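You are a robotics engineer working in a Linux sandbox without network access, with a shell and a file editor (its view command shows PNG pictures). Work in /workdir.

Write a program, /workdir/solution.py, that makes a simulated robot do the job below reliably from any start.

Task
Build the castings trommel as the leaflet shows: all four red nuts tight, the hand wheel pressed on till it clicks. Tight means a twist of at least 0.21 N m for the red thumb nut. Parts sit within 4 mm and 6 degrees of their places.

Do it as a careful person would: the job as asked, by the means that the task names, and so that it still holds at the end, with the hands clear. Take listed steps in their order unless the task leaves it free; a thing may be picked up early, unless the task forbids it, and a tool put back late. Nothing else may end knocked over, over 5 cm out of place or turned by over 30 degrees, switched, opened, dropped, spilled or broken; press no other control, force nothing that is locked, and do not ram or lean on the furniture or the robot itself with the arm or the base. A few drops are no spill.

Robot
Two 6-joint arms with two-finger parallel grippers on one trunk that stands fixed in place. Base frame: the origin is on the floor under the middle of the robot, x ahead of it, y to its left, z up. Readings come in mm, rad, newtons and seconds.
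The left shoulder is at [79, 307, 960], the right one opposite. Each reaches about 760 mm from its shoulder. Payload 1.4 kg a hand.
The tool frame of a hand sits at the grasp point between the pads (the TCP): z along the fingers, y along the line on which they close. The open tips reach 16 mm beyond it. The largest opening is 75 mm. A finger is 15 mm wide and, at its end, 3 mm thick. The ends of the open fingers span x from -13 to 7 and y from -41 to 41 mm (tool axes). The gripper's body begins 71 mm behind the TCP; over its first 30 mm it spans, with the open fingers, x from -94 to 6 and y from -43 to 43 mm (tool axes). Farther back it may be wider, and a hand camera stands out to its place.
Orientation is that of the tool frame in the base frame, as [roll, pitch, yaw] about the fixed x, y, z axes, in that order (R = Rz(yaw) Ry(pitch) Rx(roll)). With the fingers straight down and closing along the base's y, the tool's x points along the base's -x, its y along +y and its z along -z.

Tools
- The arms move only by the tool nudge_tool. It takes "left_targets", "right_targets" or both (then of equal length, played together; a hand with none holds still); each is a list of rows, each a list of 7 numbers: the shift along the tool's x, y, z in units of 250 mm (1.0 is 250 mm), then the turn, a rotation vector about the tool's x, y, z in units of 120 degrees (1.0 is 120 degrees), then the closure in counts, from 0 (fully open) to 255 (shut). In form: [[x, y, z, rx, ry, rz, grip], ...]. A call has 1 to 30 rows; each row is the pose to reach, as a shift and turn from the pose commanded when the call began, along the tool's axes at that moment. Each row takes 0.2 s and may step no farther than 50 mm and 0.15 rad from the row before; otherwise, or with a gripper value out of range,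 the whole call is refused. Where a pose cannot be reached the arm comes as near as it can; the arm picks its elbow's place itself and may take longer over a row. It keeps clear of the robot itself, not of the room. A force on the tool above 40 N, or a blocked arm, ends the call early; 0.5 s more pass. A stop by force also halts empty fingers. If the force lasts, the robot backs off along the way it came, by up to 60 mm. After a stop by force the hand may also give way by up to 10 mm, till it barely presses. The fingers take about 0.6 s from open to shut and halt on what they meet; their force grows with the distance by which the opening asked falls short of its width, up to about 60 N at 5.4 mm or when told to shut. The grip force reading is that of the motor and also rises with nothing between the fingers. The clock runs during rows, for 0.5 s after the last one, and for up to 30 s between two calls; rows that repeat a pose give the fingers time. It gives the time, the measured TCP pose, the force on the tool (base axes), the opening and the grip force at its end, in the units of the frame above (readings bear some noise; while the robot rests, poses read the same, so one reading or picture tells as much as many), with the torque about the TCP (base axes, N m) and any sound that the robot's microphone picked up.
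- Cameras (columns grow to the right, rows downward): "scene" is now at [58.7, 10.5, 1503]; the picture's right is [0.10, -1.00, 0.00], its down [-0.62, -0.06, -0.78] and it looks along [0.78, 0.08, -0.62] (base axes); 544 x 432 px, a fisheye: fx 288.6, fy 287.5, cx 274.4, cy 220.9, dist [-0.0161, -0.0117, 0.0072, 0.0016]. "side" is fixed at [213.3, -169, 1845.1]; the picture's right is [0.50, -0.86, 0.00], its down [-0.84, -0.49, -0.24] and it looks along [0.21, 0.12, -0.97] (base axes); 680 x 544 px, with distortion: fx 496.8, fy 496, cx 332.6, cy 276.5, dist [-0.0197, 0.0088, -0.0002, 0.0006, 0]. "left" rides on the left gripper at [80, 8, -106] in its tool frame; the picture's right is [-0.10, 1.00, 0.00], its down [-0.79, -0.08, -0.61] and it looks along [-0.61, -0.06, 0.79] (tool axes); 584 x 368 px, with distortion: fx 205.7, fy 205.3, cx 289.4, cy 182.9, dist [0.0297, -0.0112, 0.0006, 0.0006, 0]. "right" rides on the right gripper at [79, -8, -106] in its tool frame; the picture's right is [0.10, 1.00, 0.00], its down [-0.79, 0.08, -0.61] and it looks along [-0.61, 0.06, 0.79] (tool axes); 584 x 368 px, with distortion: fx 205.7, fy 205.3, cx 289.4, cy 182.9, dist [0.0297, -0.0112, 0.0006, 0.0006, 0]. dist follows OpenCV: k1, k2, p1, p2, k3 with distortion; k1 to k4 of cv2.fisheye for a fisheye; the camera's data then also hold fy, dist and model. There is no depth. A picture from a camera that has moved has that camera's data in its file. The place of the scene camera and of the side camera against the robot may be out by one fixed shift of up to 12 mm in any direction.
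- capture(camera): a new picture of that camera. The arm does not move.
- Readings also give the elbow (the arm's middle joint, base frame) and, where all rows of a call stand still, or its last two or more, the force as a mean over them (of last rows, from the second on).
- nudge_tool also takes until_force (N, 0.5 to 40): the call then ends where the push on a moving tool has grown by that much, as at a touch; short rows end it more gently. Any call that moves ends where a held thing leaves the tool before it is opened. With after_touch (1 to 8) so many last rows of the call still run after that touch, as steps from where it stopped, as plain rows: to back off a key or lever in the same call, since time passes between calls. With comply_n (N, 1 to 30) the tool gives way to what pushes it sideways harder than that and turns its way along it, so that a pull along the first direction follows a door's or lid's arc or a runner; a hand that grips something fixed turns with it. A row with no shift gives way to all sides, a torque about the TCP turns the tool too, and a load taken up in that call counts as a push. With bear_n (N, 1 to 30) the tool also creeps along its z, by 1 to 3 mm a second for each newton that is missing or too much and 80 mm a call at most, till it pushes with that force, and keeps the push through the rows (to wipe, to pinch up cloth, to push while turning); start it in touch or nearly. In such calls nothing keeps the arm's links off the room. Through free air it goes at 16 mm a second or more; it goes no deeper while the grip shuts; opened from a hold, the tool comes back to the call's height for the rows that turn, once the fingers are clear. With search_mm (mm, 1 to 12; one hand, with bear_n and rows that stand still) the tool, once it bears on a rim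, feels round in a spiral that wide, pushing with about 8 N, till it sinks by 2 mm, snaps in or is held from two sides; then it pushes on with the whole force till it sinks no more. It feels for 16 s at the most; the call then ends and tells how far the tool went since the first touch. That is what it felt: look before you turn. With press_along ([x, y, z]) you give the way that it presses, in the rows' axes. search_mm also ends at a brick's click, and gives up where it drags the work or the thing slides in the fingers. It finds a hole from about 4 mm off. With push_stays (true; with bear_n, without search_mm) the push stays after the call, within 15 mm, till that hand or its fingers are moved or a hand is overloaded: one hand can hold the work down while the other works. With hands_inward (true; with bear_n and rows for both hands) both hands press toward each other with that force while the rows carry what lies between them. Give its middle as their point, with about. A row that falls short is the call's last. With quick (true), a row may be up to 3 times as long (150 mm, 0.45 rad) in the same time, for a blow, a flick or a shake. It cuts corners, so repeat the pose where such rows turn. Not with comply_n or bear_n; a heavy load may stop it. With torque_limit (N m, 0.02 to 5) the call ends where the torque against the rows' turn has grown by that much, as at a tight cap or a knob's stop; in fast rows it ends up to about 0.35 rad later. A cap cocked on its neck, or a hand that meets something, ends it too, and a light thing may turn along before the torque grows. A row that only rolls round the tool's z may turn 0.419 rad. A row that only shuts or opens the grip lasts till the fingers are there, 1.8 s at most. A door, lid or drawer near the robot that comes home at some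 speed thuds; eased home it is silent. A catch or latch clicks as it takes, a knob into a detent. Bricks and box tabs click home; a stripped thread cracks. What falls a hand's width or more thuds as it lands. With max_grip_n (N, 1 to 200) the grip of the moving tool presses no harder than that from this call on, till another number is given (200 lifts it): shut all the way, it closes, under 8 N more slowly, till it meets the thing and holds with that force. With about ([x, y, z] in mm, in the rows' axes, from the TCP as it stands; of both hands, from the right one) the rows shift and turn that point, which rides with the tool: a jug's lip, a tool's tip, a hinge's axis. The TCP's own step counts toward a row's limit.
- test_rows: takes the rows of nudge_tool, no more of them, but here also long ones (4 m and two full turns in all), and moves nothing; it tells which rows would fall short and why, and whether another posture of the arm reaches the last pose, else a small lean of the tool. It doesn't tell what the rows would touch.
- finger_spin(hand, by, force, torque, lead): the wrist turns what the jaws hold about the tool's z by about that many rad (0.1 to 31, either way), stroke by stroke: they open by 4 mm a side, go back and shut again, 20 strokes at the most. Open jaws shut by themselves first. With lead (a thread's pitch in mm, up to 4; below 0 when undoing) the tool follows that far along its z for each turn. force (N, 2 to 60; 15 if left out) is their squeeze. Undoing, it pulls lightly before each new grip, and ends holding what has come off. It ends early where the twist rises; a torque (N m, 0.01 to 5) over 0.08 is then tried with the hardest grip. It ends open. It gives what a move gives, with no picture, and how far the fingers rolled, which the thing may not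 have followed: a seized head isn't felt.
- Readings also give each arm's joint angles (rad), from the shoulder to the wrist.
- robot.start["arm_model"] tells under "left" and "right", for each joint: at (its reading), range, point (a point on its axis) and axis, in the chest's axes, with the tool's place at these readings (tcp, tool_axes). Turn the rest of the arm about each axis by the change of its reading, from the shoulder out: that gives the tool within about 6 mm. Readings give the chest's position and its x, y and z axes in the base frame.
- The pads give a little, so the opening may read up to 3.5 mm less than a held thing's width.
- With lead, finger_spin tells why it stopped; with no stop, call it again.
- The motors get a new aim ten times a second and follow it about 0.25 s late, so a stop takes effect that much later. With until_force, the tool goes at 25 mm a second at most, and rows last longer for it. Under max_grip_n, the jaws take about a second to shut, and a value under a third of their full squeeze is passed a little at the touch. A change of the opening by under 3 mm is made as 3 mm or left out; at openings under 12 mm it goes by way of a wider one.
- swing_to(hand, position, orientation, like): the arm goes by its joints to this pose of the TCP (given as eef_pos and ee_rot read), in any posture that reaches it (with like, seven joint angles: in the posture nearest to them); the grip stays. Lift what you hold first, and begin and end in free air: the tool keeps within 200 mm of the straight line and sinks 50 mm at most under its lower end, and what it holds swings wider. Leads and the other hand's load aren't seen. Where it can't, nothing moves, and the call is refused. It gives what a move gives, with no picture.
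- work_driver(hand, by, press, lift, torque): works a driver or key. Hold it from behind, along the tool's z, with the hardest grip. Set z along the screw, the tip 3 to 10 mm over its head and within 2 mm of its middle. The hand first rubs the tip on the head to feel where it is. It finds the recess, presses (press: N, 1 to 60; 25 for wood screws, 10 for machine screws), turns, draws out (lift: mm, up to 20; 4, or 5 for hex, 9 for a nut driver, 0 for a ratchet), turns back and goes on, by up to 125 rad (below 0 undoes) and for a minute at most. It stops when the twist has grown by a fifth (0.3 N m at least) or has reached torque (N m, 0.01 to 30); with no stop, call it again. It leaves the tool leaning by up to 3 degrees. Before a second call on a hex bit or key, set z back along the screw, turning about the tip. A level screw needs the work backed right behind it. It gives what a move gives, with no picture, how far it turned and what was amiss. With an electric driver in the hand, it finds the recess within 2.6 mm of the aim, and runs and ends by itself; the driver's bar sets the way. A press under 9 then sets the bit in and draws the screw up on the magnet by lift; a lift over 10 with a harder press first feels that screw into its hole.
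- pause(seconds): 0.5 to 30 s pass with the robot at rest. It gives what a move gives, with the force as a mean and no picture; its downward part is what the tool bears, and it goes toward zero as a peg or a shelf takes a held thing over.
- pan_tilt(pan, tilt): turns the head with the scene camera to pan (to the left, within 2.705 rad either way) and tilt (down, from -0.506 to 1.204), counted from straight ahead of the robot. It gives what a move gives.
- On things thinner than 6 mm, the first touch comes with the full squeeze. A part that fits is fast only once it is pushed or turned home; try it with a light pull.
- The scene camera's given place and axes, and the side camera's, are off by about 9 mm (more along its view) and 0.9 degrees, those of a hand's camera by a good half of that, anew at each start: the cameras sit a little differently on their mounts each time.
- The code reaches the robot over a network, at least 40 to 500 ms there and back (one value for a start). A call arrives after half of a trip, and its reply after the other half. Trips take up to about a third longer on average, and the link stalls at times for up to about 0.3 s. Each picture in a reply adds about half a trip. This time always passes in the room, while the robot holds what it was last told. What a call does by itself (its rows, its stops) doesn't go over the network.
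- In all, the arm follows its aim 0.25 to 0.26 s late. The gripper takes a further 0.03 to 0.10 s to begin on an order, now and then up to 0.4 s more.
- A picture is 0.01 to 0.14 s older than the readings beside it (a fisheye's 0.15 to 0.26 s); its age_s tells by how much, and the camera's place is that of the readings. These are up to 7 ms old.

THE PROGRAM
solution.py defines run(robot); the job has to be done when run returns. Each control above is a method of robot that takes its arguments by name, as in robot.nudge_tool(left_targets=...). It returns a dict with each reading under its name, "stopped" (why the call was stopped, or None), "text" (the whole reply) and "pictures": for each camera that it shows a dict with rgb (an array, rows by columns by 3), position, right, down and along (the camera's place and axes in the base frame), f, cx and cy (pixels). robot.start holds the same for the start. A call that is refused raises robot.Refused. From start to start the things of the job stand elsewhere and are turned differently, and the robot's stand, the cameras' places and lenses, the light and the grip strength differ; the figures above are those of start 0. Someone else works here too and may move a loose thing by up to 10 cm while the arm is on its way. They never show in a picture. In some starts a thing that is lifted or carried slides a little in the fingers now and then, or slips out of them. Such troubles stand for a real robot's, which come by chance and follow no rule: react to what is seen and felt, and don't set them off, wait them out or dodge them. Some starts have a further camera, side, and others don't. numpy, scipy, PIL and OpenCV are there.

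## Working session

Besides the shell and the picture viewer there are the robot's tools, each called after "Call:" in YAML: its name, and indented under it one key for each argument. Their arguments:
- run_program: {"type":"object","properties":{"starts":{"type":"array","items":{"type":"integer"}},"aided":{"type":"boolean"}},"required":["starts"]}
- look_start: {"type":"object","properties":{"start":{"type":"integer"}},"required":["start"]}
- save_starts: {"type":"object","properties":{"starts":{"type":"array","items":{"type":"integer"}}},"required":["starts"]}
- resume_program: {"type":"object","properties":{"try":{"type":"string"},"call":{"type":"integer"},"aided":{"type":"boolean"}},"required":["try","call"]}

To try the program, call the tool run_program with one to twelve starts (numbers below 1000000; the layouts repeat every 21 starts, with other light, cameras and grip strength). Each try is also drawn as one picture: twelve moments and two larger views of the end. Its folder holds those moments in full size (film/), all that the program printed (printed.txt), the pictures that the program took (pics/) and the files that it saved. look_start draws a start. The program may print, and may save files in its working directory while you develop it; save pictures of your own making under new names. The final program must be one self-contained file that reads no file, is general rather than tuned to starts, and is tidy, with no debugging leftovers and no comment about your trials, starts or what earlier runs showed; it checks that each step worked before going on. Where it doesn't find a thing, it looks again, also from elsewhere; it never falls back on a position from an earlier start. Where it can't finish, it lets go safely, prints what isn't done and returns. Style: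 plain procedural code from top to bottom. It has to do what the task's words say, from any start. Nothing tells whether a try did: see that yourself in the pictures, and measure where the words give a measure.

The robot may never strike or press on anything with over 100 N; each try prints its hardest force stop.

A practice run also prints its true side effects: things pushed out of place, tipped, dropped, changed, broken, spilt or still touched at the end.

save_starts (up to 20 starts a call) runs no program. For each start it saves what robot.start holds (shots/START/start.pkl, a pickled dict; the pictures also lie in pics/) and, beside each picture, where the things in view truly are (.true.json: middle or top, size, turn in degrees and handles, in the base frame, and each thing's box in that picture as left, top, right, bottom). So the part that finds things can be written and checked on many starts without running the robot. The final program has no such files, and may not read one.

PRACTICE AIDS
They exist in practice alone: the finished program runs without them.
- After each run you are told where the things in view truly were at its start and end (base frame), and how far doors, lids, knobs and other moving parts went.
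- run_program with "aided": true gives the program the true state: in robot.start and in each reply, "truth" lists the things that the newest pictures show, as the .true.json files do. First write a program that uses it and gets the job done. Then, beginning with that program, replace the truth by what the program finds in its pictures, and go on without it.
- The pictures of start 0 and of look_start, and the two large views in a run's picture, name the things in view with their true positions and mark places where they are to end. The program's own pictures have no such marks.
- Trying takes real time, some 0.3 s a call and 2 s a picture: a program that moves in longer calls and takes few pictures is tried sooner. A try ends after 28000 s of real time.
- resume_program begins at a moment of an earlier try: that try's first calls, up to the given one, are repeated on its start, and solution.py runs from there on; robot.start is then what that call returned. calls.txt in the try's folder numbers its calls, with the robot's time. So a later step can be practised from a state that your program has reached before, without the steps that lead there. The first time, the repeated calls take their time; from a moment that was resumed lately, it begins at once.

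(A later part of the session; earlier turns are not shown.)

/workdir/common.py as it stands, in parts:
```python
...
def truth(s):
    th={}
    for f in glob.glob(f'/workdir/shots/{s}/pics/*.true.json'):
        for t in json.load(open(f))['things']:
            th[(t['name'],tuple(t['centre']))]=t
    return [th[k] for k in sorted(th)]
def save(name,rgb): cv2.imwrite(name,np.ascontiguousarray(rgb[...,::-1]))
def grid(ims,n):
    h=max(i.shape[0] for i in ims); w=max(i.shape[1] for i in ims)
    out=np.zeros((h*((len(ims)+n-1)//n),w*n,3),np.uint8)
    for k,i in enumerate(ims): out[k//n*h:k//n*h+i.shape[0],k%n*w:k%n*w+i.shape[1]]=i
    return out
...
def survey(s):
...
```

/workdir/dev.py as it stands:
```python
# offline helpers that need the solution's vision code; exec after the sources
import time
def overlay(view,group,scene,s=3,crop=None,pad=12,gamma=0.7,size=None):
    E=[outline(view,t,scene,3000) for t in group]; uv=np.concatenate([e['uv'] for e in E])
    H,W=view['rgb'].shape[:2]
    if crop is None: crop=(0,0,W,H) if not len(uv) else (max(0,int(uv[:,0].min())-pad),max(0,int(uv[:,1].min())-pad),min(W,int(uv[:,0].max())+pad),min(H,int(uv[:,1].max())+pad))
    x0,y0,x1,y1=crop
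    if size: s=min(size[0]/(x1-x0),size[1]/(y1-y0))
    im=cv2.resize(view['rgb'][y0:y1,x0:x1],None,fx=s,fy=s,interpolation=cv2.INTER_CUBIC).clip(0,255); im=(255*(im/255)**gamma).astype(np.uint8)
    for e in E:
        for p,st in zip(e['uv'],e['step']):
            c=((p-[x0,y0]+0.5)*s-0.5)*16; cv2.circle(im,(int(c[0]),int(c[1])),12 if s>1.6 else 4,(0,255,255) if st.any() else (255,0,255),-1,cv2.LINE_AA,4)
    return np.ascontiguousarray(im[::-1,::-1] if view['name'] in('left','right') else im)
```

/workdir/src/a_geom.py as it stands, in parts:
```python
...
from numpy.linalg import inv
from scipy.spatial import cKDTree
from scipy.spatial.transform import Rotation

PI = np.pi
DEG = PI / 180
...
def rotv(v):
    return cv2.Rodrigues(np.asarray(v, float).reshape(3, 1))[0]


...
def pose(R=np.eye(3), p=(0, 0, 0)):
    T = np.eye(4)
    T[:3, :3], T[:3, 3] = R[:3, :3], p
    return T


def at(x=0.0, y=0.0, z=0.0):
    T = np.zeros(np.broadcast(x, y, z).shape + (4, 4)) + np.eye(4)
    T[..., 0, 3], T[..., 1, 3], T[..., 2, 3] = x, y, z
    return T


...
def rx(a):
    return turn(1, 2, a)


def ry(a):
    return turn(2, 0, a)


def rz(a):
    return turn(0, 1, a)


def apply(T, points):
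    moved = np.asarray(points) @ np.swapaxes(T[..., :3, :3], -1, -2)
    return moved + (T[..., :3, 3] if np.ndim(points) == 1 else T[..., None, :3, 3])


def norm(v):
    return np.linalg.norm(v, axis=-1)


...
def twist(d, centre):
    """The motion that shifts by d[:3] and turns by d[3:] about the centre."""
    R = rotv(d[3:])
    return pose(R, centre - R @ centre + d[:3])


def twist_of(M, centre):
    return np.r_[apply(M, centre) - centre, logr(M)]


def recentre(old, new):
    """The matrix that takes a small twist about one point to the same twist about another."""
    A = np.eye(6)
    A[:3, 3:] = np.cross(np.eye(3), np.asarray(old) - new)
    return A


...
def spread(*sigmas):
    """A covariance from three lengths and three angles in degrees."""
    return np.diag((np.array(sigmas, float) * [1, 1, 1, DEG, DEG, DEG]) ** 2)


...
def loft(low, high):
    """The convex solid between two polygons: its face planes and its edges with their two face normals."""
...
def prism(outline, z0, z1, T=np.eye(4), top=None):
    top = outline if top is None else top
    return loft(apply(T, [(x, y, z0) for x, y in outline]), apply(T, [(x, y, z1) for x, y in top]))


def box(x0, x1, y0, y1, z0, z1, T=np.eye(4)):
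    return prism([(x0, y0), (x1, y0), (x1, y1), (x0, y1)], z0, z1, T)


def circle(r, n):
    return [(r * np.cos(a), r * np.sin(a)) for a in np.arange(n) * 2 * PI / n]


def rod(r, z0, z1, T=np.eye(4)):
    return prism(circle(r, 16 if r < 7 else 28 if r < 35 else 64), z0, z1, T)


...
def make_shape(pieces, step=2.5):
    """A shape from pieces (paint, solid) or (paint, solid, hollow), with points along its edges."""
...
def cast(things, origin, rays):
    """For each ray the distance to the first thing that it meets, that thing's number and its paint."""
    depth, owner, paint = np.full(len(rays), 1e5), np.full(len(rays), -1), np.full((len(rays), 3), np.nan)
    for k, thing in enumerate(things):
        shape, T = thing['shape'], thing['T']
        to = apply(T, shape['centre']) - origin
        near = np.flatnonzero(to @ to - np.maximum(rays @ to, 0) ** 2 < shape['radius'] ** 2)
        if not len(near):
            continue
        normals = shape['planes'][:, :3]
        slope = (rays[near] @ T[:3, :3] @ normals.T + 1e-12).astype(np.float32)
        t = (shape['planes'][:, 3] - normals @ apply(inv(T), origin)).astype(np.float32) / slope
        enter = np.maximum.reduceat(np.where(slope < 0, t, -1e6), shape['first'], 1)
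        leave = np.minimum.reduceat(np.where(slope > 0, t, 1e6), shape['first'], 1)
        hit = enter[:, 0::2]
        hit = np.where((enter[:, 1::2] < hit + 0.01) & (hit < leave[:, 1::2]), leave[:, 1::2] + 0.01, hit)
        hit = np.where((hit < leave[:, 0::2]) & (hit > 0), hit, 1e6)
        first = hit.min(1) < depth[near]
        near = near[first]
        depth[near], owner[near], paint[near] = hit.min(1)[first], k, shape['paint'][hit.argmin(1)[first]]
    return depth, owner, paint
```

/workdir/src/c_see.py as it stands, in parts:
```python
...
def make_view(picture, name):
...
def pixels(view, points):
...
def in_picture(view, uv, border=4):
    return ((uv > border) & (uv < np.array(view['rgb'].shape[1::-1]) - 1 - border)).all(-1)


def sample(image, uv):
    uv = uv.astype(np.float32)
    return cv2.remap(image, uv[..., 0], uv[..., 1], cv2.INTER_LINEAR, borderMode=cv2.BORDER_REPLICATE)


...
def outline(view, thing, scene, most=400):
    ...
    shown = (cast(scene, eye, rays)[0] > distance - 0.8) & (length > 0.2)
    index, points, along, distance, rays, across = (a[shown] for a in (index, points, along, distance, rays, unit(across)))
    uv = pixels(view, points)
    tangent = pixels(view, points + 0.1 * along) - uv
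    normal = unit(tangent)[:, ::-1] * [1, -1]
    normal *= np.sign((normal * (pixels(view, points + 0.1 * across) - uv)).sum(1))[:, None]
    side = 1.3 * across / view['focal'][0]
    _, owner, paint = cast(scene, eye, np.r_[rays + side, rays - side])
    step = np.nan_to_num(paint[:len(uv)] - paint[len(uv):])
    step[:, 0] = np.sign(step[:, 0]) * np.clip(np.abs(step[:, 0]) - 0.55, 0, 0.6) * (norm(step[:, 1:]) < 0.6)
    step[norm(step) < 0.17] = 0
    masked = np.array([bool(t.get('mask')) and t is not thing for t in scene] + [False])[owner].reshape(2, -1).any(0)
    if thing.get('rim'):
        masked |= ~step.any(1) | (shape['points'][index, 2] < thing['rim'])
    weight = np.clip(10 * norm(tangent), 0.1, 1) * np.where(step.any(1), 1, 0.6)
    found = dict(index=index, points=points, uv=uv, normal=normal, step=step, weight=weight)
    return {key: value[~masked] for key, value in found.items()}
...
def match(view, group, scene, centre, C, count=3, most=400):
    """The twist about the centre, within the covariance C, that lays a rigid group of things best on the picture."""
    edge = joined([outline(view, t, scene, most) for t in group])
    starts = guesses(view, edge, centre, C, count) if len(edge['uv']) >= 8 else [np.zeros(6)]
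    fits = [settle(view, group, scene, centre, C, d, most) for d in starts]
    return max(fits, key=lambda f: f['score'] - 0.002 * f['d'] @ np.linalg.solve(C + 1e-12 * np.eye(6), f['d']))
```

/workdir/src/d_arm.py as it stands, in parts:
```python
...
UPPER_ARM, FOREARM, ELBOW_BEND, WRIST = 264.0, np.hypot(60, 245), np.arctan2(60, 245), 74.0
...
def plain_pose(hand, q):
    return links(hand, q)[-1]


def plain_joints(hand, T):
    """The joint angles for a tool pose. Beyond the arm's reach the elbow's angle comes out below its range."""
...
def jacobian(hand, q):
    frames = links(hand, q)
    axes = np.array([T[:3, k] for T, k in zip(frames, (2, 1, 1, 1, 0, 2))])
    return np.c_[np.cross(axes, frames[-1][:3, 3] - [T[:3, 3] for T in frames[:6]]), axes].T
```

View /workdir/tmp/a.png

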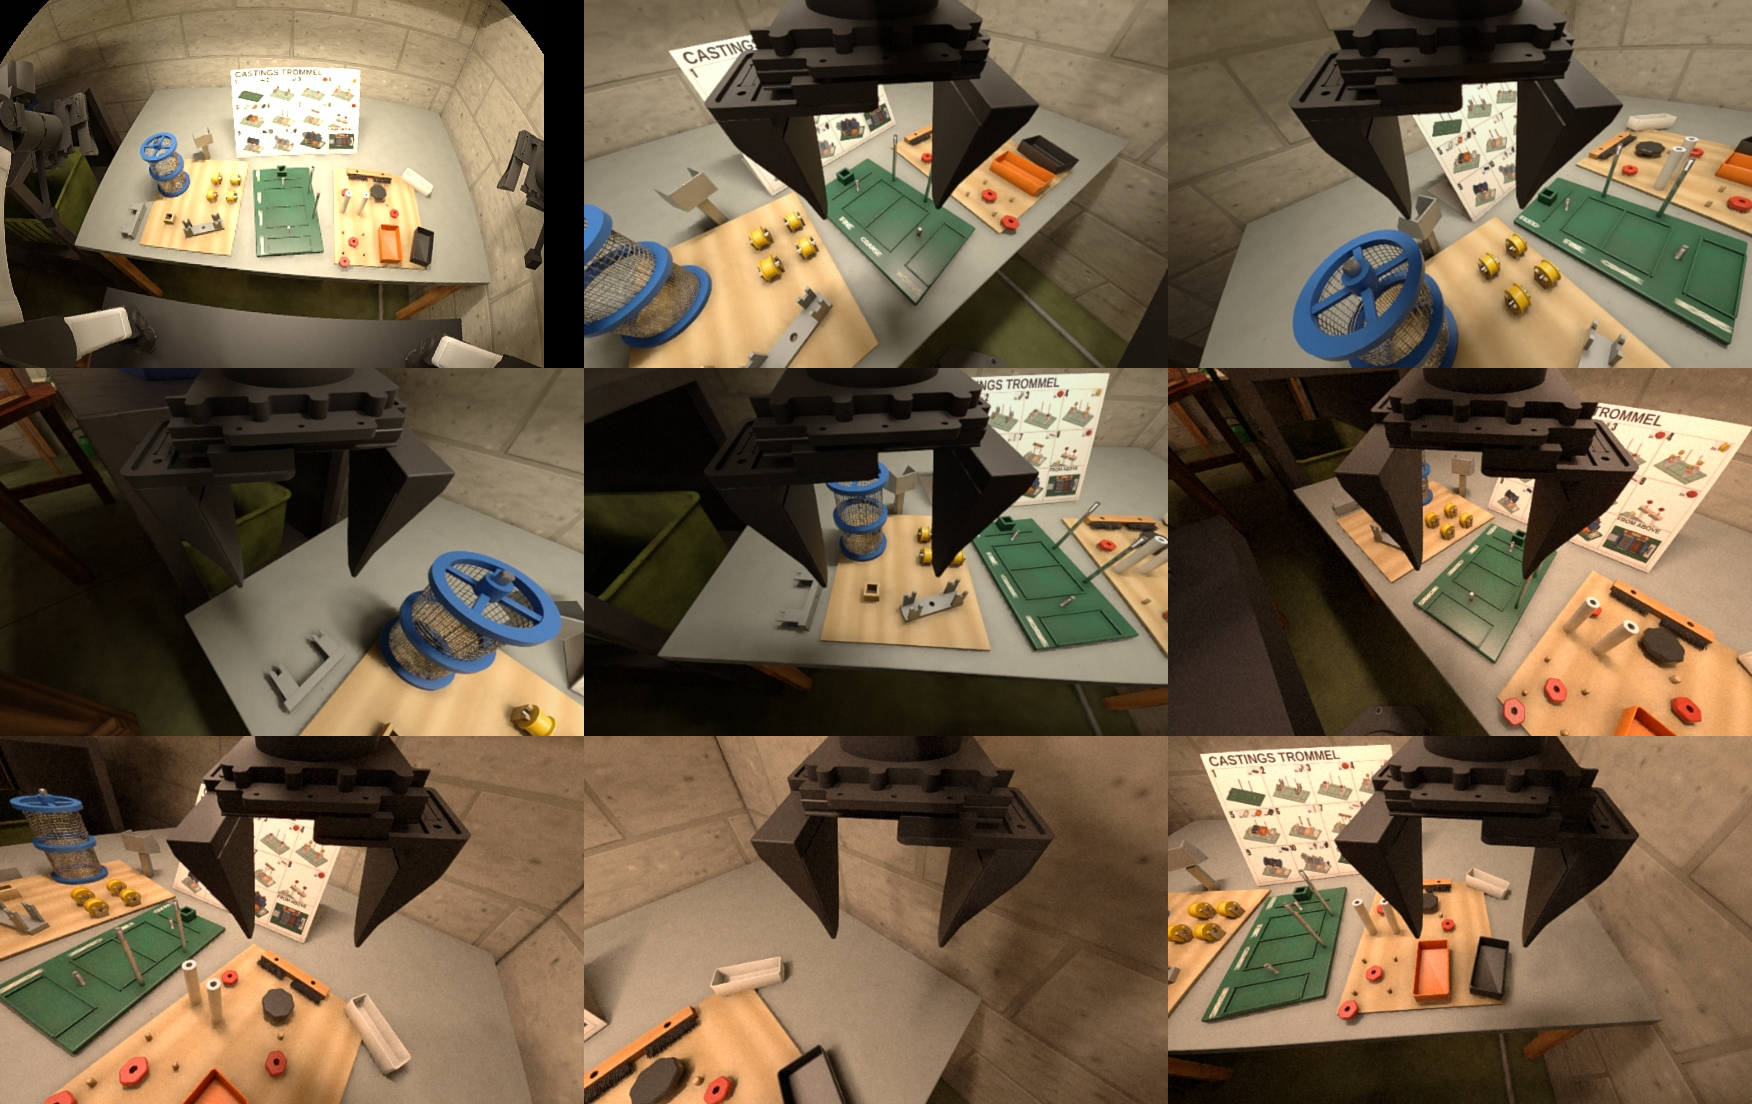

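```bash
cd /workdir && export OMP_NUM_THREADS=1 OPENBLAS_NUM_THREADS=1 && cat > src/b_parts.py <<'E'


# ---------------------------------------------------------------- the parts

PAINTS = dict(table=(0, 0, 0), wood=(0.1, 0.16, 0.24), green=(-0.8, -0.45, 0.22), steel=(-0.3, -0.1, 0.05),
              grey=(-0.15, 0.02, 0.03), white=(0.1, 0.02, 0.03), yellow=(-0.2, 0.16, 0.85), red=(-0.45, 0.8, 0.2),
              orange=(-0.3, 0.6, 0.5), black=(-1.3, 0.02, 0.03), blue=(-0.4, -0.5, -0.5), beech=(-0.15, 0.32, 0.45))
TABLE, BOARD = 740.0, 9.0
STUDS, RODS, SOCKET = [(-85, 0), (85, 0)], [(-45, 76.2), (45, 76.2)], (-128.8, 0)
CRADLES = [(82.5 + x, 63 + y) for x in (31, -31) for y in (-33, 33)]
PEGS = []


def rounded(a, b, r):
    return [(sx * (a - r + r * np.cos(t)), sy * (b - r + r * np.sin(t)))
            for sx, sy in ((1, 1), (-1, 1), (-1, -1), (1, -1)) for t in (np.arange(4) * PI / 6)[::sx * sy]]


def lobed(r, n):
    return [(r * np.cos(a + b), r * np.sin(a + b)) for a in (np.arange(n) + 0.5) * 2 * PI / n for b in (-0.75 / n, 0.75 / n)]


def forks(paint, T, z0, floor, top):
    """The two slotted cheeks that bear a roller."""
    pieces = []
    for x0, x1 in ((10.6, 15), (-15, -10.6)):
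        pieces.append((paint, box(x0, x1, -11, 11, z0, floor, T)))
        pieces += [(paint, prism([(4 * s, floor), (11 * s, floor), (11 * s, top), (6.5 * s, top), (4 * s, top - 4)], x0, x1,
                                 T @ rz(PI / 2) @ rx(PI / 2))) for s in (1, -1)]
    return pieces


def socket(paint, T):
    return paint, box(-14.2, 14.2, -14.2, 14.2, 0, 24, T), box(-10.2, 10.2, -10.2, 10.2, 0, 24.05, T)


def bed_pieces():
    pieces = [('green', box(-152, 152, -92, 92, 4, 13.8)), socket('green', at(*SOCKET, 13.8))]
    pieces += [('green', box(x - 1.2, x + 1.2, -59.6, 59.6, 13.8, 18.6)) for x in (-102.4, -67.8, 0, 67.8, 102.4, 150)]
    pieces += [('green', box(x0, x1, y - 1.2, y + 1.2, 13.8, 18.6)) for y in (58.4, -58.4) for x0, x1 in ((-66.6, 66.6), (103.6, 148.8))]
    return pieces + [('steel', rod(3.4, 13.8, 42, at(*p))) for p in STUDS] + [('steel', rod(3.8, 13.8, 140, at(*p))) for p in RODS]


def pan_pieces(paint, half):
    return [(paint, prism(rounded(half, 55, 5), 0, 32), prism(rounded(half - 1.8, 53.2, 3.2), 2, 32.05))]


def drum_pieces():
    return ([('blue', rod(56, z, z + 10), rod(43, z - 0.05, z + 10.05)) for z in (0, 85, 170)]
            + [('blue', rod(12, 170, 192)), ('steel', rod(6, 192, 204)), ('grey', rod(46, 10, 170), rod(45, 9.95, 170.05))])


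def hopper_pieces():
    side = rx(PI / 2)
    return [('grey', prism([(-13, 0), (5, 0), (5, 77), (-13, 81.6)], -9, 9, side)),
            ('grey', prism([(-30, 86), (30, 70.5), (30, 94), (8, 130), (-30, 130)], -28, 28, side),
             prism([(-28.2, 87.3), (30.05, 72.3), (30.05, 94.02), (8.03, 130.05), (-28.2, 130.05)], -26.2, 26.2, side))]


def finger_pieces(side, sections):
    cuts = [[(x0, side * y0, z), (x1, side * y0, z), (x1, side * y1, z), (x0, side * y1, z)] for z, x0, x1, y0, y1 in sections]
    return [('black', loft(a, b)) for a, b in zip(cuts, cuts[1:])]


SHAPES = dict(
    table=make_shape([('table', box(0, 1500, -1500, 1500, -0.5, 0))], 12),
    leaflet=make_shape([('white', box(0, 1, -212, 212, 0, 335, ry(30 * DEG)))], 8),
    left_board=make_shape([('wood', box(-142, 142, -173, 173, 0, BOARD)), socket('wood', at(-68, -79, 5))]
                          + [piece for p in CRADLES for piece in forks('wood', at(*p), BOARD, 26, 36)], 4),
    right_board=make_shape([('wood', box(-142, 142, -173, 173, 0, BOARD))]
                           + [('wood', rod(r, BOARD, top, at(x, y))) for x, y, r, top in PEGS], 4),
    bed=make_shape(bed_pieces(), 3),
    stand=make_shape([('grey', box(-15, 15, -58, 58, 0, 12), rod(5.2, -0.05, 12.05))]
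                     + forks('grey', at(0, 42), 12, 41.4, 53) + forks('grey', at(0, -42), 12, 41.4, 53), 2),
    roller=make_shape([('yellow', rod(14.8, -7.6, 7.6)), ('yellow', rod(18, 7.6, 9.1)), ('yellow', rod(18, -9.1, -7.6)),
                       ('steel', rod(3.3, -16, 16))], 2),
    nut=make_shape([('red', rod(9.1, 0, 6.2)), ('red', prism(lobed(15, 6), 6.2, 14.6)),
                    ('red', prism(lobed(15, 6), 14.6, 16, top=lobed(13.8, 6)), rod(4.3, 14, 16.05))], 2),
    post=make_shape([('white', rod(9, 0, 94), rod(4.6, -0.05, 94.05))]),
    black_pan=make_shape(pan_pieces('black', 30)),
    orange_pan=make_shape(pan_pieces('orange', 30)),
    white_pan=make_shape(pan_pieces('white', 20.5)),
    brush=make_shape([piece for s in (1, -1) for piece in (
        ('beech', box(0, 78 * s, -2, 20, 0, 16), rod(5.2, -0.05, 16.05, at(45 * s, 9))),
        ('black', box(10.6 * s, 74 * s, -19.3, -2, 0.3, 11.3)))]),
    drum=make_shape(drum_pieces(), 4),
    hopper=make_shape(hopper_pieces()),
    wheel=make_shape([('black', rod(12, 0, 14.4)), ('black', rod(27.2, 14.4, 23.2)),
                      ('black', prism(circle(27.2, 28), 23.2, 25.2, top=circle(25.4, 28)))]))

FINGER = [(13.7, -4.5, 7.4, -0.6, 2.3), (-10.4, -26, 7.9, 0.1, 6), (-22.9, -35.3, 8.1, 0.6, 10.2), (-35.4, -46.1, 8.3, 1.1, 15.6)]
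FINGERS = [make_shape(finger_pieces(side, FINGER), 1.5) for side in (1, -1)]
FINGER_ROOTS = [make_shape(finger_pieces(side, [(-33, -48, 9, 0, 16), (-56, -80, 9, 0, 29)]), 500) for side in (1, -1)]
PALM = make_shape([('black', box(-94, 8, -66, 66, -101, -55))], 500)

ON_SIDE = [rx(PI / 2), rx(-PI / 2), ry(PI / 2), ry(-PI / 2)]
OTHER_RESTS = dict(stand=[ry(PI / 2), rx(PI)], roller=[rx(PI / 2), rx(25 * DEG)], nut=[rx(PI), rx(PI / 2), rx(50 * DEG)],
                   post=[rx(PI / 2)], brush=[rx(PI), rx(-PI / 2)], drum=[rx(PI / 2)], wheel=[rx(PI), rx(43 * DEG)],
                   hopper=[rx(76 * DEG), rx(-76 * DEG), ry(70 * DEG), ry(-79 * DEG), rx(PI)] + ON_SIDE,
                   black_pan=[ry(PI / 2), rx(PI)], orange_pan=[ry(PI / 2), rx(PI)], white_pan=[ry(PI / 2), rx(PI)])
E
cat > src/e_know.py <<'E'


# ---------------------------------------------------------------- what is known: one Kalman filter over arms, cameras and things

WORLD = dict(P=np.zeros((0, 0)), blocks=[], things=[], hands=[], views=[])
SLACK = spread(0.7, 0.7, 0.7, 0.2, 0.2, 0.2)
ARM_ERRORS = block_diag(spread(8, 8, 6, 0.7, 0.7, 0.7), np.diag((np.array([0.6, 0.6, 0.6, 2.5, 1.8, 1.8, 0.3, 0.3, 0.7, 0.6]) * DEG) ** 2),
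                        spread(1, 1, 1, 0.2, 0.2, 0.2), SLACK)
LANDMARKS = ('bed', 'left_board', 'right_board')


def enrol(block, C):
    block['slot'] = len(WORLD['P']) + np.arange(len(C))
    WORLD['P'] = block_diag(WORLD['P'], C)
    WORLD['blocks'].append(block)
    return block


def things_of(*kinds):
    return [thing for kind in kinds for thing in WORLD['things'] if thing['kind'] == kind]


def the(kind):
    return things_of(kind)[0]


def centre_of(thing):
    return apply(thing['T'], thing['shape']['centre'])


def joint_errors(q):
    """How the joints' true angles differ from their readings: six offsets, and four sags under the arm's weight."""
    _, lean, elbow, bend, tip, _ = np.moveaxis(q, -1, 0)
    hand, forearm = np.sin(lean + elbow + bend) * np.cos(tip), np.sin(lean + elbow - ELBOW_BEND)
    M = np.zeros(np.shape(q) + (10,)) + np.eye(6, 10)
    M[..., 1, 6], M[..., 2, 7] = 0.85 * np.sin(lean) + 0.5 * forearm + 0.2 * hand, forearm + 0.4 * hand
    M[..., 3, 8], M[..., 4, 9] = hand, np.cos(lean + elbow + bend) * np.sin(tip)
    return M


def frame_errors(hand):
    e = hand['errors']
    return twist(e[:6], hand['shoulder']), twist(e[16:22] + e[22:], np.zeros(3))


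def true_pose(hand, q):
    base, tool = frame_errors(hand)
    return base @ plain_pose(hand, q + joint_errors(q) @ hand['errors'][6:16]) @ tool


def joints_for(hand, T):
    """The joint readings at which the tool truly has this pose."""
    base, tool = frame_errors(hand)
    q = plain_joints(hand, inv(base) @ T @ inv(tool))
    return q - joint_errors(q - hand['errors'][6:12]) @ hand['errors'][6:16]


def refresh():
    for block in WORLD['blocks']:
        if 'errors' in block:
            block['T'] = true_pose(block, block['q'])
        else:
            block['T'] = block['hand']['T'] @ block['local'] if block['hand'] else block['local']


def sway(block, centre):
    """How a block's pose, as a twist about the centre, depends on all the errors."""
    H, p, axes = np.zeros((6, len(WORLD['P']))), block['T'][:3, 3], np.kron(np.eye(2), block['T'][:3, :3])
    if 'errors' in block:
        joints = jacobian(block, block['q']) @ joint_errors(block['q'])
        H[:, block['slot']] = recentre(p, centre) @ np.c_[recentre(block['shoulder'], p), joints, axes, axes]
        return H
    if 'slot' in block:
        H[:, block['slot']] = recentre(centre_of(block), centre) @ axes
    return H + sway(block['hand'], centre) if block['hand'] else H


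def doubt(thing, other):
    H = sway(thing, centre_of(thing)) - sway(other, centre_of(thing))
    return H @ WORLD['P'] @ H.T


def learn(H, info, pull, floor=np.zeros((6, 6))):
    """Takes in a measure of H times the errors, given as its information matrix and that times the measure."""
    PH = WORLD['P'] @ H.T
    gain = PH @ inv(np.eye(len(H)) + info @ (H @ PH + floor))
    P = WORLD['P'] - gain @ info @ PH.T
    WORLD['P'] = (P + P.T) / 2
    for block in WORLD['blocks']:
        change = gain[block['slot']] @ pull
        if 'errors' in block:
            block['errors'] = block['errors'] + change
        else:
            block['local'] = block['local'] @ twist(change, block['shape']['centre'])
    refresh()


def restate(block, H, C):
    """From now on the block's errors are H times the errors so far, and more of covariance C."""
    P, slot = WORLD['P'], block['slot']
    rows = H @ P
    P[slot], P[:, slot] = rows, rows.T
    P[np.ix_(slot, slot)] = rows @ H.T + C


def suppose(thing, T, C, beside, hand=None):
    """Takes the thing to be at T, within C (in the base's axes) of its place beside another block, and held by this hand."""
    centre = apply(T, thing['shape']['centre'])
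    H, back = sway(beside, centre) - (sway(hand, centre) if hand else 0), np.kron(np.eye(2), T[:3, :3].T)
    restate(thing, back @ H, back @ C @ back.T)
    thing.update(T=T, local=inv(hand['T']) @ T if hand else T, hand=hand, found=True)


def note_readings(reply):
    for hand in WORLD['hands']:
        name, s = hand['name'], -hand['side']
        j = reply[name + '_joint angles']
        q = np.array([s * j[0], j[1], j[3], j[4], s * (j[5] - PI / 2), s * j[6]])
        read, T = pose(Rotation.from_euler('xyz', reply[name + '_ee_rot']).as_matrix(), reply[name + '_eef_pos']), plain_pose(hand, q)
        J = jacobian(hand, q)
        q = q + J.T @ np.linalg.solve(J @ J.T + np.diag([400, 400, 400, 1.5, 1.5, 1.5]) ** 2, twist_of(read @ inv(T), T[:3, 3]))
        kept = np.r_[np.ones(22), np.full(6, np.exp(-0.02 - norm(q - hand['q']) / 0.7))]
        H = np.zeros((28, len(WORLD['P'])))
        H[:, hand['slot']] = np.diag(kept)
        restate(hand, H, ARM_ERRORS * (1 - kept ** 2))
        hand.update(q=q, errors=hand['errors'] * kept, width=reply[name + '_width'], torque=np.array(reply[name + '_ft_torque']))
    refresh()


def add_camera(name, local, C, hand=None):
    return enrol(dict(name=name, local=local, T=local, hand=hand, shape=dict(centre=np.zeros(3))), C)


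def add_hands(start):
    for name, side, mount in (('left', 1, (-0.4966, -0.5472, 1.601)), ('right', -1, (-0.534, -0.484, 1.4153))):
        hand = enrol(dict(name=name, side=side, shoulder=np.array([60, 300 * side, 960.0]), q=np.zeros(6), errors=np.zeros(28),
                          opening=75.0, holds=None), ARM_ERRORS)
        hand['camera'] = add_camera(name, pose(rotv(mount), (79.5, 7.8 * side, -106.4)), spread(4, 4, 4.5, 0.35, 0.35, 0.35), hand)
        WORLD['hands'].append(hand)
    note_readings(start)


def add_thing(kind):
    thing = enrol(dict(kind=kind, shape=SHAPES[kind], local=np.eye(4), T=np.eye(4), hand=None, found=False, place=None), np.eye(6))
    WORLD['things'].append(thing)
    return thing


def known():
    return [thing for thing in WORLD['things'] if thing['found']]


def fingers_of(hand, shapes=FINGERS):
    return [dict(shape=shape, T=hand['T'] @ at(0, side * hand['width'] / 2), hand=hand, mask=True, rim=-33)
            for side, shape in zip((1, -1), shapes)]


def scene_of(camera):
    hand = camera['hand']
    return known() + (fingers_of(hand) + fingers_of(hand, FINGER_ROOTS) + [dict(shape=PALM, T=hand['T'], mask=True)] if hand else [])


def measure(view, group, least=0.4, loose=np.zeros((6, 6)), rough=1.0):
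    """Matches a rigid group of things to the view and, if they fit well enough, learns from it. Returns the fit."""
    camera, centre = view['camera'], centre_of(group[0])
    view['T'] = camera['T']
    H = sway(group[0], centre) - sway(camera, centre)
    sight, size = centre - camera['T'][:3, 3], group[0]['shape']['radius']
    blur = rough * (0.15 + 0.2 * norm(sight) / view['focal'][0])
    floor = block_diag(np.eye(3) + np.outer(sight, sight) * (0.6 / size) ** 2, np.eye(3) / size ** 2) * blur ** 2
    fit = match(view, group, scene_of(camera), centre, 1.5 * H @ WORLD['P'] @ H.T + floor + loose, most=max(400 // len(group), 120))
    fit['good'] = fit['score'] > least
    if fit['good']:
        if loose.any():
            suppose(group[0], group[0]['T'], loose, group[0], group[0]['hand'])
        learn(H, fit['info'], fit['pull'], floor)
        view['T'] = camera['T']
    return fit
E
python3 - <<'E'
s=open('/workdir/src/a_geom.py').read()
s=s.replace("from scipy.spatial import cKDTree\n","from scipy.linalg import block_diag\n")
open('/workdir/src/a_geom.py','w').write(s)
E
cat > load.py <<'E'
import sys,os,glob; sys.path.insert(0,'/workdir')
from common import *
for _f in sorted(glob.glob('/workdir/src/[a-z]_*.py')): exec(compile(open(_f).read(),_f,'exec'))
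exec(open('/workdir/dev.py').read())
cv2.setNumThreads(1)
NAMES={'trommel bed plate':'bed','roller stand':'stand','white brush post':'post','yellow roller':'roller','black catch pan':'black_pan','orange catch pan':'orange_pan','white catch pan':'white_pan','mesh brush':'brush','mesh drum':'drum','feed hopper':'hopper','red thumb nut':'nut'}
def reset():
    WORLD.clear(); WORLD.update(P=np.zeros((0,0)),blocks=[],things=[],hands=[],views=[])
def true_T(t):
    k=NAMES[t['name']]; return at(*t['centre'])@rz(t['yaw']*DEG)@(ry(PI/2) if k=='roller' else np.eye(4))@at(*-SHAPES[k]['centre'][:2],-(70 if k=='bed' else SHAPES[k]['centre'][2]))
E
cat > tmp/t.py <<'E'
import time; t0=time.time()
exec(open('load.py').read()); print('load',time.time()-t0)
out=[]
for s in range(21):
    V,tr=survey(s); reset(); add_hands(V[0][2]); HN={h['name']:h for h in WORLD['hands']}
    v=make_view(V[0][1],'scene'); cam=v['camera']=add_camera('scene',v['given'],spread(8,8,11,.7,.7,.7)); ground=dict(T=np.eye(4),hand=None)
    tr=[t for t in truth(s)]
    for t in tr:
        if t['tilt']<2 or 'yellow' in t['name']: suppose(add_thing(NAMES[t['name']]),true_T(t),spread(.5,.5,.3,.1,.1,.4),ground)
    R=things_of('roller'); c=np.mean([r['T'][:3,3] for r in R],0); a=[t['yaw'] for t in tr if 'yellow' in t['name']][0]
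    suppose(add_thing('left_board'),at(c[0],c[1],740)@rz(a*DEG)@at(-82.5,-63),spread(4,4,.05,.02,.02,.6),ground)
    R=things_of('post'); c=np.mean([r['T'][:3,3] for r in R],0); a=[t['yaw'] for t in tr if 'post' in t['name']][0]
    suppose(add_thing('right_board'),at(c[0],c[1],740)@rz(a*DEG)@at(101,-19),spread(14,4,.05,.02,.02,.6),ground)
    line=''; views=[]
    for name,pic,r in V:
        note_readings(r); v=make_view(pic,name); v['camera']=cam if name=='scene' else HN[name]['camera']; line+=' |'
        if name!='scene': line+=' f%.0f'%(100*measure(v,fingers_of(HN[name]))['score'])
        line+=' g%.0f'%(100*measure(v,things_of(*LANDMARKS),rough=8,least=.3)['score'])
        for t in things_of(*LANDMARKS): line+=' %.0f'%(100*measure(v,[t])['score'])
        for t in known():
            if t['kind'] not in LANDMARKS and not(s==0 and t['kind']=='drum') and norm(centre_of(t)-v['T'][:3,3])<(520 if name!='scene' else 2000): measure(v,[t],least=.5)
        v['slopes']={}; views.append(v['T'])
    print(s,line)
    for h in WORLD['hands']:
        e=h['errors']; print('    ',e[:3].round(0),(e[3:16]/DEG).round(1),e[16:19].round(1),(h['camera']['local'][:3,3]).round(1))
    out.append(dict(views=views,things=[(t['kind'],t['T']) for t in known()],errors=[h['errors'] for h in WORLD['hands']],mounts=[h['camera']['local'] for h in WORLD['hands']]))
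pickle.dump(out,open('tmp/sv.pkl','wb')); print(time.time()-t0)
E
python3 tmp/t.py
```

```text
load 0.681286096572876
0  | g31 41 35 49 | f0 g47 53 44 50 | f0 g49 58 32 59 | f0 g40 0 37 0 | f0 g49 57 27 58 | f0 g40 41 38 46 | f0 g42 50 44 52 | f0 g42 0 0 41 | f0 g41 51 41 43
     [-4. -3.  2.] [ 0.3 -0.5  0.1  0.   0.3 -0.2 -0.3  0.6  2.3  0.1 -0.1  0.3 -0. ] [-0.2  0.1 -0.1] [  76.4    9.7 -107.9]
     [10. -4.  2.] [ 0.1 -0.8 -0.2 -0.2  0.4  0.   2.3 -1.8  2.4  0.2  0.   0.4  0. ] [ 0.1 -0.1 -0.1] [  82.3   -9.8 -107.7]
1  | g34 40 38 50 | f0 g39 45 46 59 | f0 g47 49 43 56 | f0 g42 63 35 0 | f0 g44 49 33 53 | f0 g54 52 37 59 | f0 g58 56 56 59 | f0 g60 0 0 58 | f0 g53 56 49 58
     [-5. -0. -0.] [-0.2 -0.6 -0.  -0.  -0.   0.1 -1.2 -0.2  1.4 -0.   0.   0.1 -0. ] [0.2 0.  0.1] [  82.3    8.2 -105.2]
     [ 6.  1. -1.] [-0.  -1.3  0.1  0.1  0.6 -0.1  1.8  0.4 -1.   0.2 -0.   0.4  0. ] [-0.  -0.2 -0.1] [  78.8  -10.6 -107.9]
2  | g32 38 37 46 | f0 g43 52 47 57 | f0 g54 55 45 64 | f0 g48 65 41 0 | f0 g52 54 34 59 | f0 g51 56 38 58 | f0 g52 58 54 53 | f0 g58 0 0 53 | f0 g55 58 50 58
     [16. -0. -4.] [-0.1 -0.5  0.   0.   0.3  0.2  3.3 -1.2 -2.2  0.1  0.1  0.8  0. ] [ 0.2 -0.  -0. ] [  82.2    7.2 -107.2]
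     [ 3.  5. -2.] [-0.2 -0.5  0.4  0.3  0.1  0.   1.1  2.  -0.8  0.1  0.   0.6  0. ] [0.1 0.1 0. ] [  80.7   -6.9 -106.2]
3  | g34 42 41 54 | f0 g30 40 38 52 | f0 g46 46 36 63 | f0 g46 53 34 0 | f0 g46 48 40 54 | f0 g44 46 47 39 | f0 g46 50 30 54 | f0 g36 0 0 34 | f0 g49 51 25 49
     [12.  3. -2.] [-0.3 -1.  -0.1 -0.1  0.5  0.1  2.9  0.7 -1.9  0.2  0.   0.2  0. ] [0.2 0.  0.1] [  82.2    8.4 -105.3]
     [-10.   4.  -4.] [ 0.  -0.4  0.5  0.4  0.1 -0.  -2.8  2.9 -3.7  0.1 -0.  -0.  -0. ] [ 0. -0.  0.] [  79.7   -8.4 -105.7]
4  | g28 38 36 46 | f0 g48 53 50 64 | f0 g55 56 42 63 | f0 g45 51 44 0 | f0 g55 57 38 61 | f0 g45 54 40 62 | f0 g57 56 50 52 | f0 g50 0 0 48 | f0 g54 56 50 61
     [-8.  2. -1.] [ 0.1 -1.1  0.3  0.2  0.4 -0.2 -1.2  1.8 -0.3  0.2 -0.1  0.2  0. ] [-0.2  0.1 -0.1] [  76.4    8.9 -107. ]
     [-14.   4.   6.] [-0.  -1.2  0.2  0.2  0.5 -0.3 -2.8  1.5 -4.3  0.3 -0.   0.4  0. ] [ 0.  -0.2 -0.1] [  79.8  -11.  -108.8]
5  | g35 40 38 52 | f0 g44 50 53 62 | f0 g55 55 42 70 | f0 g42 52 48 0 | f0 g53 54 40 59 | f0 g52 54 34 54 | f0 g58 57 59 67 | f0 g42 0 0 43 | f0 g54 57 42 54
     [-3.  4. -4.] [-0.1 -0.6  0.2  0.1  0.1  0.2 -0.9  1.4 -1.9  0.   0.   0.2 -0. ] [-0.1 -0.   0.1] [  77.8    7.4 -103.7]
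     [ 9.  0. -2.] [ 0.1 -1.1  0.1 -0.   0.5  0.1  2.  -0.4 -1.   0.2  0.   0.3 -0. ] [ 0.3 -0.1  0. ] [  84.3  -10.  -106.2]
6  | g33 41 37 50 | f0 g40 51 40 59 | f0 g50 57 40 60 | f0 g36 0 35 0 | f0 g45 53 39 55 | f0 g46 48 50 54 | f0 g52 54 50 60 | f0 g58 0 0 60 | f0 g53 56 45 58
     [ 7. -3. -4.] [ 0.2 -0.7 -0.1 -0.   0.4  0.2  1.1 -1.3 -2.7  0.1  0.1  0.6  0. ] [-0.1  0.1 -0. ] [  77.1    9.3 -106.4]
     [ 0.  7. -2.] [-0.3 -1.6  0.2  0.2  0.7  0.2  0.1  1.2 -5.   0.3  0.1  0.1  0. ] [-0.  -0.1  0.2] [  78.8   -8.7 -102.8]
7  | g29 38 36 36 | f0 g31 46 35 51 | f0 g45 42 43 61 | f0 g35 0 42 0 | f0 g46 47 24 55 | f0 g47 52 39 64 | f0 g52 51 50 60 | f0 g66 0 0 67 | f0 g50 55 48 56
     [ 4. -2.  1.] [-0.3 -0.8 -0.3 -0.2  0.4 -0.   1.  -1.6  1.   0.2  0.   0.8 -0. ] [ 0.1 -0.  -0.1] [  81.6    7.1 -108.8]
     [-19.   2.   2.] [ 0.2 -0.7  0.3  0.2  0.4 -0.4 -4.   0.6 -1.8  0.2 -0.1  0.1  0. ] [ 0.1  0.2 -0.1] [  82.1   -4.3 -108.5]
8  | g31 40 37 46 | f0 g49 54 51 55 | f0 g51 55 45 56 | f0 g53 67 46 0 | f0 g50 56 33 52 | f0 g40 38 39 46 | f0 g44 41 45 54 | f0 g43 0 0 40 | f0 g48 50 45 43
     [ 5.  1. -6.] [-0.2 -1.2 -0.3 -0.3  0.6  0.2  0.7 -0.3 -0.1  0.3  0.1  0.6  0. ] [ 0.1 -0.   0.1] [  80.4    7.6 -104.4]
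     [-11.  -3.   1.] [ 0.5 -0.8  0.2  0.1  0.6 -0.  -2.3  0.4  0.9  0.3  0.  -0.1 -0. ] [0.2 0.4 0. ] [  82.8   -1.5 -106. ]
9  | g33 39 37 47 | f0 g40 53 44 63 | f0 g49 56 41 57 | f0 g36 0 34 0 | f0 g49 54 30 54 | f0 g46 53 35 48 | f0 g52 56 54 54 | f0 g42 0 0 41 | f0 g51 58 48 54
     [7. 4. 2.] [-0.1 -0.5 -0.2 -0.1  0.2 -0.   1.9 -0.6 -3.5  0.2  0.   0.6  0. ] [ 0.4  0.  -0.2] [  87.3    8.1 -111. ]
     [ 2.  1. -1.] [-0.2 -0.3  0.2  0.1  0.1  0.2  0.3  0.7  0.7  0.   0.   0.2  0. ] [0.1 0.1 0. ] [  80.8   -5.5 -105.8]
10  | g30 43 37 45 | f0 g47 54 50 56 | f0 g52 51 46 61 | f0 g54 0 43 0 | f0 g49 50 25 57 | f0 g46 53 39 64 | f0 g50 53 52 60 | f0 g55 0 0 53 | f0 g51 56 48 61
     [-7. -1.  1.] [ 0.1 -0.5 -0.1 -0.1  0.2 -0.1 -1.9 -0.4  0.1  0.2 -0.   0.2  0. ] [-0.2  0.1 -0.1] [  76.9    9.3 -108.9]
     [-15.   2.   2.] [-0.1 -0.6 -0.1 -0.1  0.3 -0.4 -2.8  0.1  0.   0.2 -0.1  0.3 -0. ] [ 0.3  0.3 -0.2] [  84.6   -2.8 -111.6]
11  | g35 40 36 48 | f0 g43 54 40 64 | f0 g51 60 42 63 | f0 g55 0 53 0 | f0 g48 54 31 56 | f0 g51 47 33 65 | f0 g54 52 56 61 | f0 g59 0 0 62 | f0 g48 54 44 55
     [ 3. -6. -3.] [-0.3 -0.4  0.2 -0.1  0.3 -0.4  2.  -0.6 -1.7  0.3 -0.1  0.6 -0. ] [ 0.4  0.4 -0.1] [  86.1   14.4 -108.3]
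     [ 5.  1. -2.] [-0.  -1.  -0.3 -0.2  0.5  0.2  0.8 -1.4 -0.5  0.2  0.1  0.2 -0. ] [-0.1  0.4  0.1] [  78.4   -1.7 -105.1]
12  | g33 39 38 54 | f0 g39 50 41 61 | f0 g49 51 31 64 | f0 g31 0 33 0 | f0 g46 49 35 51 | f0 g46 47 35 67 | f0 g51 51 47 66 | f0 g58 0 0 59 | f0 g49 50 45 51
     [16.  3. -0.] [ 0.1 -0.3 -0.  -0.1  0.1  0.1  3.8 -0.2 -2.2 -0.   0.   0.3  0. ] [ 0.2 -0.1 -0.1] [  83.2    7.  -109.3]
     [7. 1. 2.] [-0.5 -0.5  0.1  0.1  0.3  0.   1.5  0.8  1.1  0.2  0.   0.5  0. ] [-0.1  0.1 -0.1] [  77.3   -6.4 -107.4]
13  | g33 45 41 54 | f0 g42 51 37 65 | f0 g51 53 38 61 | f0 g39 63 32 0 | f0 g48 54 36 56 | f0 g49 54 35 54 | f0 g51 53 41 59 | f0 g25 0 0 26 | f0 g53 53 52 51
     [12. -2. -3.] [-0.3 -0.9 -0.3 -0.2  0.4  0.3  3.  -1.5  2.1  0.2  0.1  0.3 -0. ] [ 0.  -0.   0.1] [  79.7    7.5 -105.2]
     [-3.  0.  0.] [ 0.2 -1.1  0.1  0.1  0.1 -0.4  0.3  0.8  1.7  0.2 -0.1  0.7 -0. ] [ 0.3  0.  -0.2] [  85.3   -7.2 -110.8]
14  | g31 42 41 54 | f0 g44 53 39 56 | f0 g52 55 36 66 | f0 g32 0 44 0 | f0 g49 57 28 62 | f0 g51 51 39 61 | f0 g55 56 52 64 | f0 g64 0 0 64 | f0 g52 56 50 60
     [-10.  -1.  -3.] [-0.3 -0.9 -0.2 -0.2  0.7  0.1 -2.8 -1.7 -1.3  0.2  0.  -0.  -0. ] [-0.2  0.1  0.2] [  74.8    9.4 -102.2]
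     [1. 1. 1.] [-0.2 -1.2  0.1  0.1  0.8  0.   0.9  0.6  0.3  0.3  0.   0.2  0. ] [-0. -0. -0.] [  79.3   -8.5 -106.5]
15  | g31 46 36 48 | f0 g39 54 43 55 | f0 g52 49 34 63 | f0 g53 0 54 0 | f0 g49 48 32 55 | f0 g47 45 38 70 | f0 g52 57 52 64 | f0 g48 0 0 49 | f0 g51 56 47 61
     [11.  1. -5.] [-0.2 -0.6 -0.1 -0.1  0.2  0.3  2.2 -0.4  0.   0.   0.1  0.4  0. ] [0.1 0.2 0.1] [  81.6   11.3 -105.3]
     [-9. -1.  0.] [-0.5 -0.7 -0.4 -0.3  0.7  0.3 -2.9 -3.3  0.3  0.2  0.1 -0.3  0. ] [-0.2 -0.1  0.1] [  76.    -8.9 -103.6]
16  | g30 42 35 48 | f0 g45 50 48 58 | f0 g54 58 46 59 | f0 g44 0 43 0 | f0 g51 54 32 55 | f0 g50 53 48 65 | f0 g51 54 58 66 | f0 g40 0 0 64 | f0 g50 54 51 49
     [ 4.  5. -0.] [-0.1  0.  -0.1 -0.   0.2  0.3  0.1  0.8 -2.2  0.   0.   0.4 -0. ] [ 0.1 -0.1 -0.1] [  81.3    6.6 -109.1]
     [9. 4. 1.] [-0.  -0.9  0.2  0.1  0.6  0.1  2.1  1.7 -0.4  0.2  0.   0.3 -0. ] [-0.1 -0.2 -0.1] [  78.1  -10.6 -107.9]
17  | g35 44 33 50 | f0 g50 51 53 63 | f0 g49 57 37 57 | f0 g51 0 47 0 | f0 g49 50 43 55 | f0 g48 50 37 60 | f0 g51 49 57 60 | f0 g60 0 0 58 | f0 g50 50 43 59
     [-5. -2.  3.] [-0.1 -0.4  0.2  0.1  0.5 -0.4 -0.4  0.7 -0.9  0.3 -0.1  0.2 -0. ] [-0.1  0.4 -0. ] [  78.3   14.6 -107. ]
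     [18. -0. -3.] [-0.5 -1.1  0.1  0.1  0.3  0.1  4.3  0.9  1.3  0.3  0.1  0.6  0. ] [ 0.4  0.2 -0.1] [  87.3   -5.  -109.1]
18  | g33 41 35 51 | f0 g40 46 51 61 | f0 g51 53 41 61 | f0 g26 0 33 0 | f0 g47 49 32 58 | f0 g49 51 35 55 | f0 g49 49 50 54 | f0 g42 0 0 47 | f0 g54 48 49 60
     [-11.  -5.  -2.] [ 0.1 -0.7  0.1  0.1  0.2 -0.2 -2.2 -0.4  3.   0.2 -0.1  0.1 -0. ] [ 0.2 -0.1 -0.1] [  82.8    6.  -109.2]
     [ 3.  1. -0.] [-0.1 -0.8  0.2  0.2  0.3  0.1  0.3  0.8 -0.3  0.1  0.   0.5  0. ] [-0.1 -0.1  0. ] [  77.    -9.5 -105.6]
19  | g35 44 38 49 | f0 g41 42 49 60 | f0 g44 47 33 62 | f0 g33 0 37 0 | f0 g46 44 34 61 | f0 g47 47 41 56 | f0 g48 46 51 50 | f0 g37 0 0 36 | f0 g46 47 46 54
     [5. 1. 0.] [ 0.  -0.7  0.2  0.1  0.3 -0.   1.3  1.  -0.3  0.2  0.   0.5  0. ] [ 0.  -0.1 -0.1] [  80.6    6.5 -108.7]
     [-1.  2.  1.] [-0.2 -1.2 -0.1 -0.1  0.4 -0.1 -0.3 -0.9 -3.1  0.3  0.   0.3 -0. ] [ 0.2 -0.2 -0.1] [  82.5  -10.8 -108.4]
20  | g37 42 37 54 | f0 g50 55 51 62 | f0 g52 56 46 63 | f0 g58 66 47 0 | f0 g53 61 37 59 | f0 g42 45 33 54 | f0 g46 45 46 56 | f0 g52 0 0 53 | f0 g46 50 40 48
     [ 5. -1.  0.] [-0.2 -1.  -0.3 -0.2  0.3  0.1  1.4 -0.7  1.9  0.2  0.   0.7  0. ] [-0.1  0.  -0. ] [  78.5    7.9 -107. ]
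     [-1.  1.  2.] [-0.3 -0.8 -0.1  0.   0.3  0.2 -0.   0.  -0.6  0.2  0.1  0.2 -0. ] [ 0.3 -0.2  0.1] [  83.8  -10.8 -105.3]
84.47130489349365
```

```bash
cd /workdir && export OMP_NUM_THREADS=1 OPENBLAS_NUM_THREADS=1 && sed -i 's/np.full((len(rays), 3), np.nan)/np.zeros((len(rays), 3))/' src/a_geom.py && sed -i 's/step = np.nan_to_num(paint\[:len(uv)\] - paint\[len(uv):\])/step = paint[:len(uv)] - paint[len(uv):]/' src/c_see.py && cat > tmp/t.py <<'E'
exec(open('load.py').read())
SV=pickle.load(open('tmp/sv.pkl','rb')); ims=[]
for kind,ids,z in (('left_board',(1,2,4),9),('right_board',(5,6,8),9),('left_board',(1,2,4),29),('right_board',(5,6,8),21)):
    S=[]; a=np.arange(-160,160,.5); b=np.arange(190,-190,-.5); A,B=np.meshgrid(a,b)
    for s in range(21):
        V,tr=survey(s); T=dict(SV[s]['things'])[kind]
        if z==9: print(s,kind,[(inv(T)@M)[:2,3].round(1) for k,M in SV[s]['things'] if k==('roller' if kind[0]=='l' else 'post')])
        for i in ids:
            v=make_view(V[i][1],V[i][0]); v['T']=SV[s]['views'][i]; uv=pixels(v,apply(T,np.stack([A,B,0*A+z],-1))); im=sample(v['rgb'],uv).astype(np.float16); im[~in_picture(v,uv)|(uv[...,1]>170)&(np.abs(uv[...,0]-290)<170)]=np.nan; S.append(im)
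    im=np.nan_to_num(sum(np.nan_to_num(i).astype(np.float32) for i in S)/sum(np.isfinite(i)*np.float32(1) for i in S)).astype(np.uint8)
    im[b%50==0,::3]=(0,0,255); im[::3,a%50==0]=(0,0,255); ims.append(im)
save('tmp/a.png',grid(ims,2))
E
python3 tmp/t.py 2>&1 | awk 'NR%3==0'
```

```text
2 left_board [array([113.6,  28.5]), array([51.8, 28.3]), array([113.6,  94.5]), array([51.5, 94.4])]
5 left_board [array([113.9,  28.6]), array([51.9, 28.7]), array([113.9,  94.8]), array([51.8, 94.6])]
8 left_board [array([113.7,  28.6]), array([51.8, 28.3]), array([113.7,  94.5]), array([51.6, 94.4])]
11 left_board [array([114.3,  28.5]), array([52.4, 28.3]), array([114.1,  94.5]), array([52.1, 94.4])]
14 left_board [array([51.8, 26.2]), array([113.3,  26. ]), array([51.4, 92.1]), array([113.5,  92.3])]
17 left_board [array([114.4,  28.5]), array([52.3, 27.9]), array([114. ,  94.7]), array([52.3, 94. ])]
20 left_board [array([114.1,  28.4]), array([52. , 28.3]), array([114. ,  94.3]), array([51.9, 94.4])]
2 right_board [array([-68.7,  -2. ]), array([-119.1,   -2.5])]
5 right_board [array([-68.5,  -0.9]), array([-118.9,   -1.1])]
8 right_board [array([-118.7,   -2. ]), array([-68.7,  -1.7])]
11 right_board [array([-68.8,   0.9]), array([-118.6,    0.7])]
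14 right_board [array([-69.1,  -1.1]), array([-119. ,   -0.7])]
17 right_board [array([-118.5,   -0.2]), array([-68.3,  -0.3])]
20 right_board [array([-68.9,  -1.1]), array([-119. ,   -1.2])]
```

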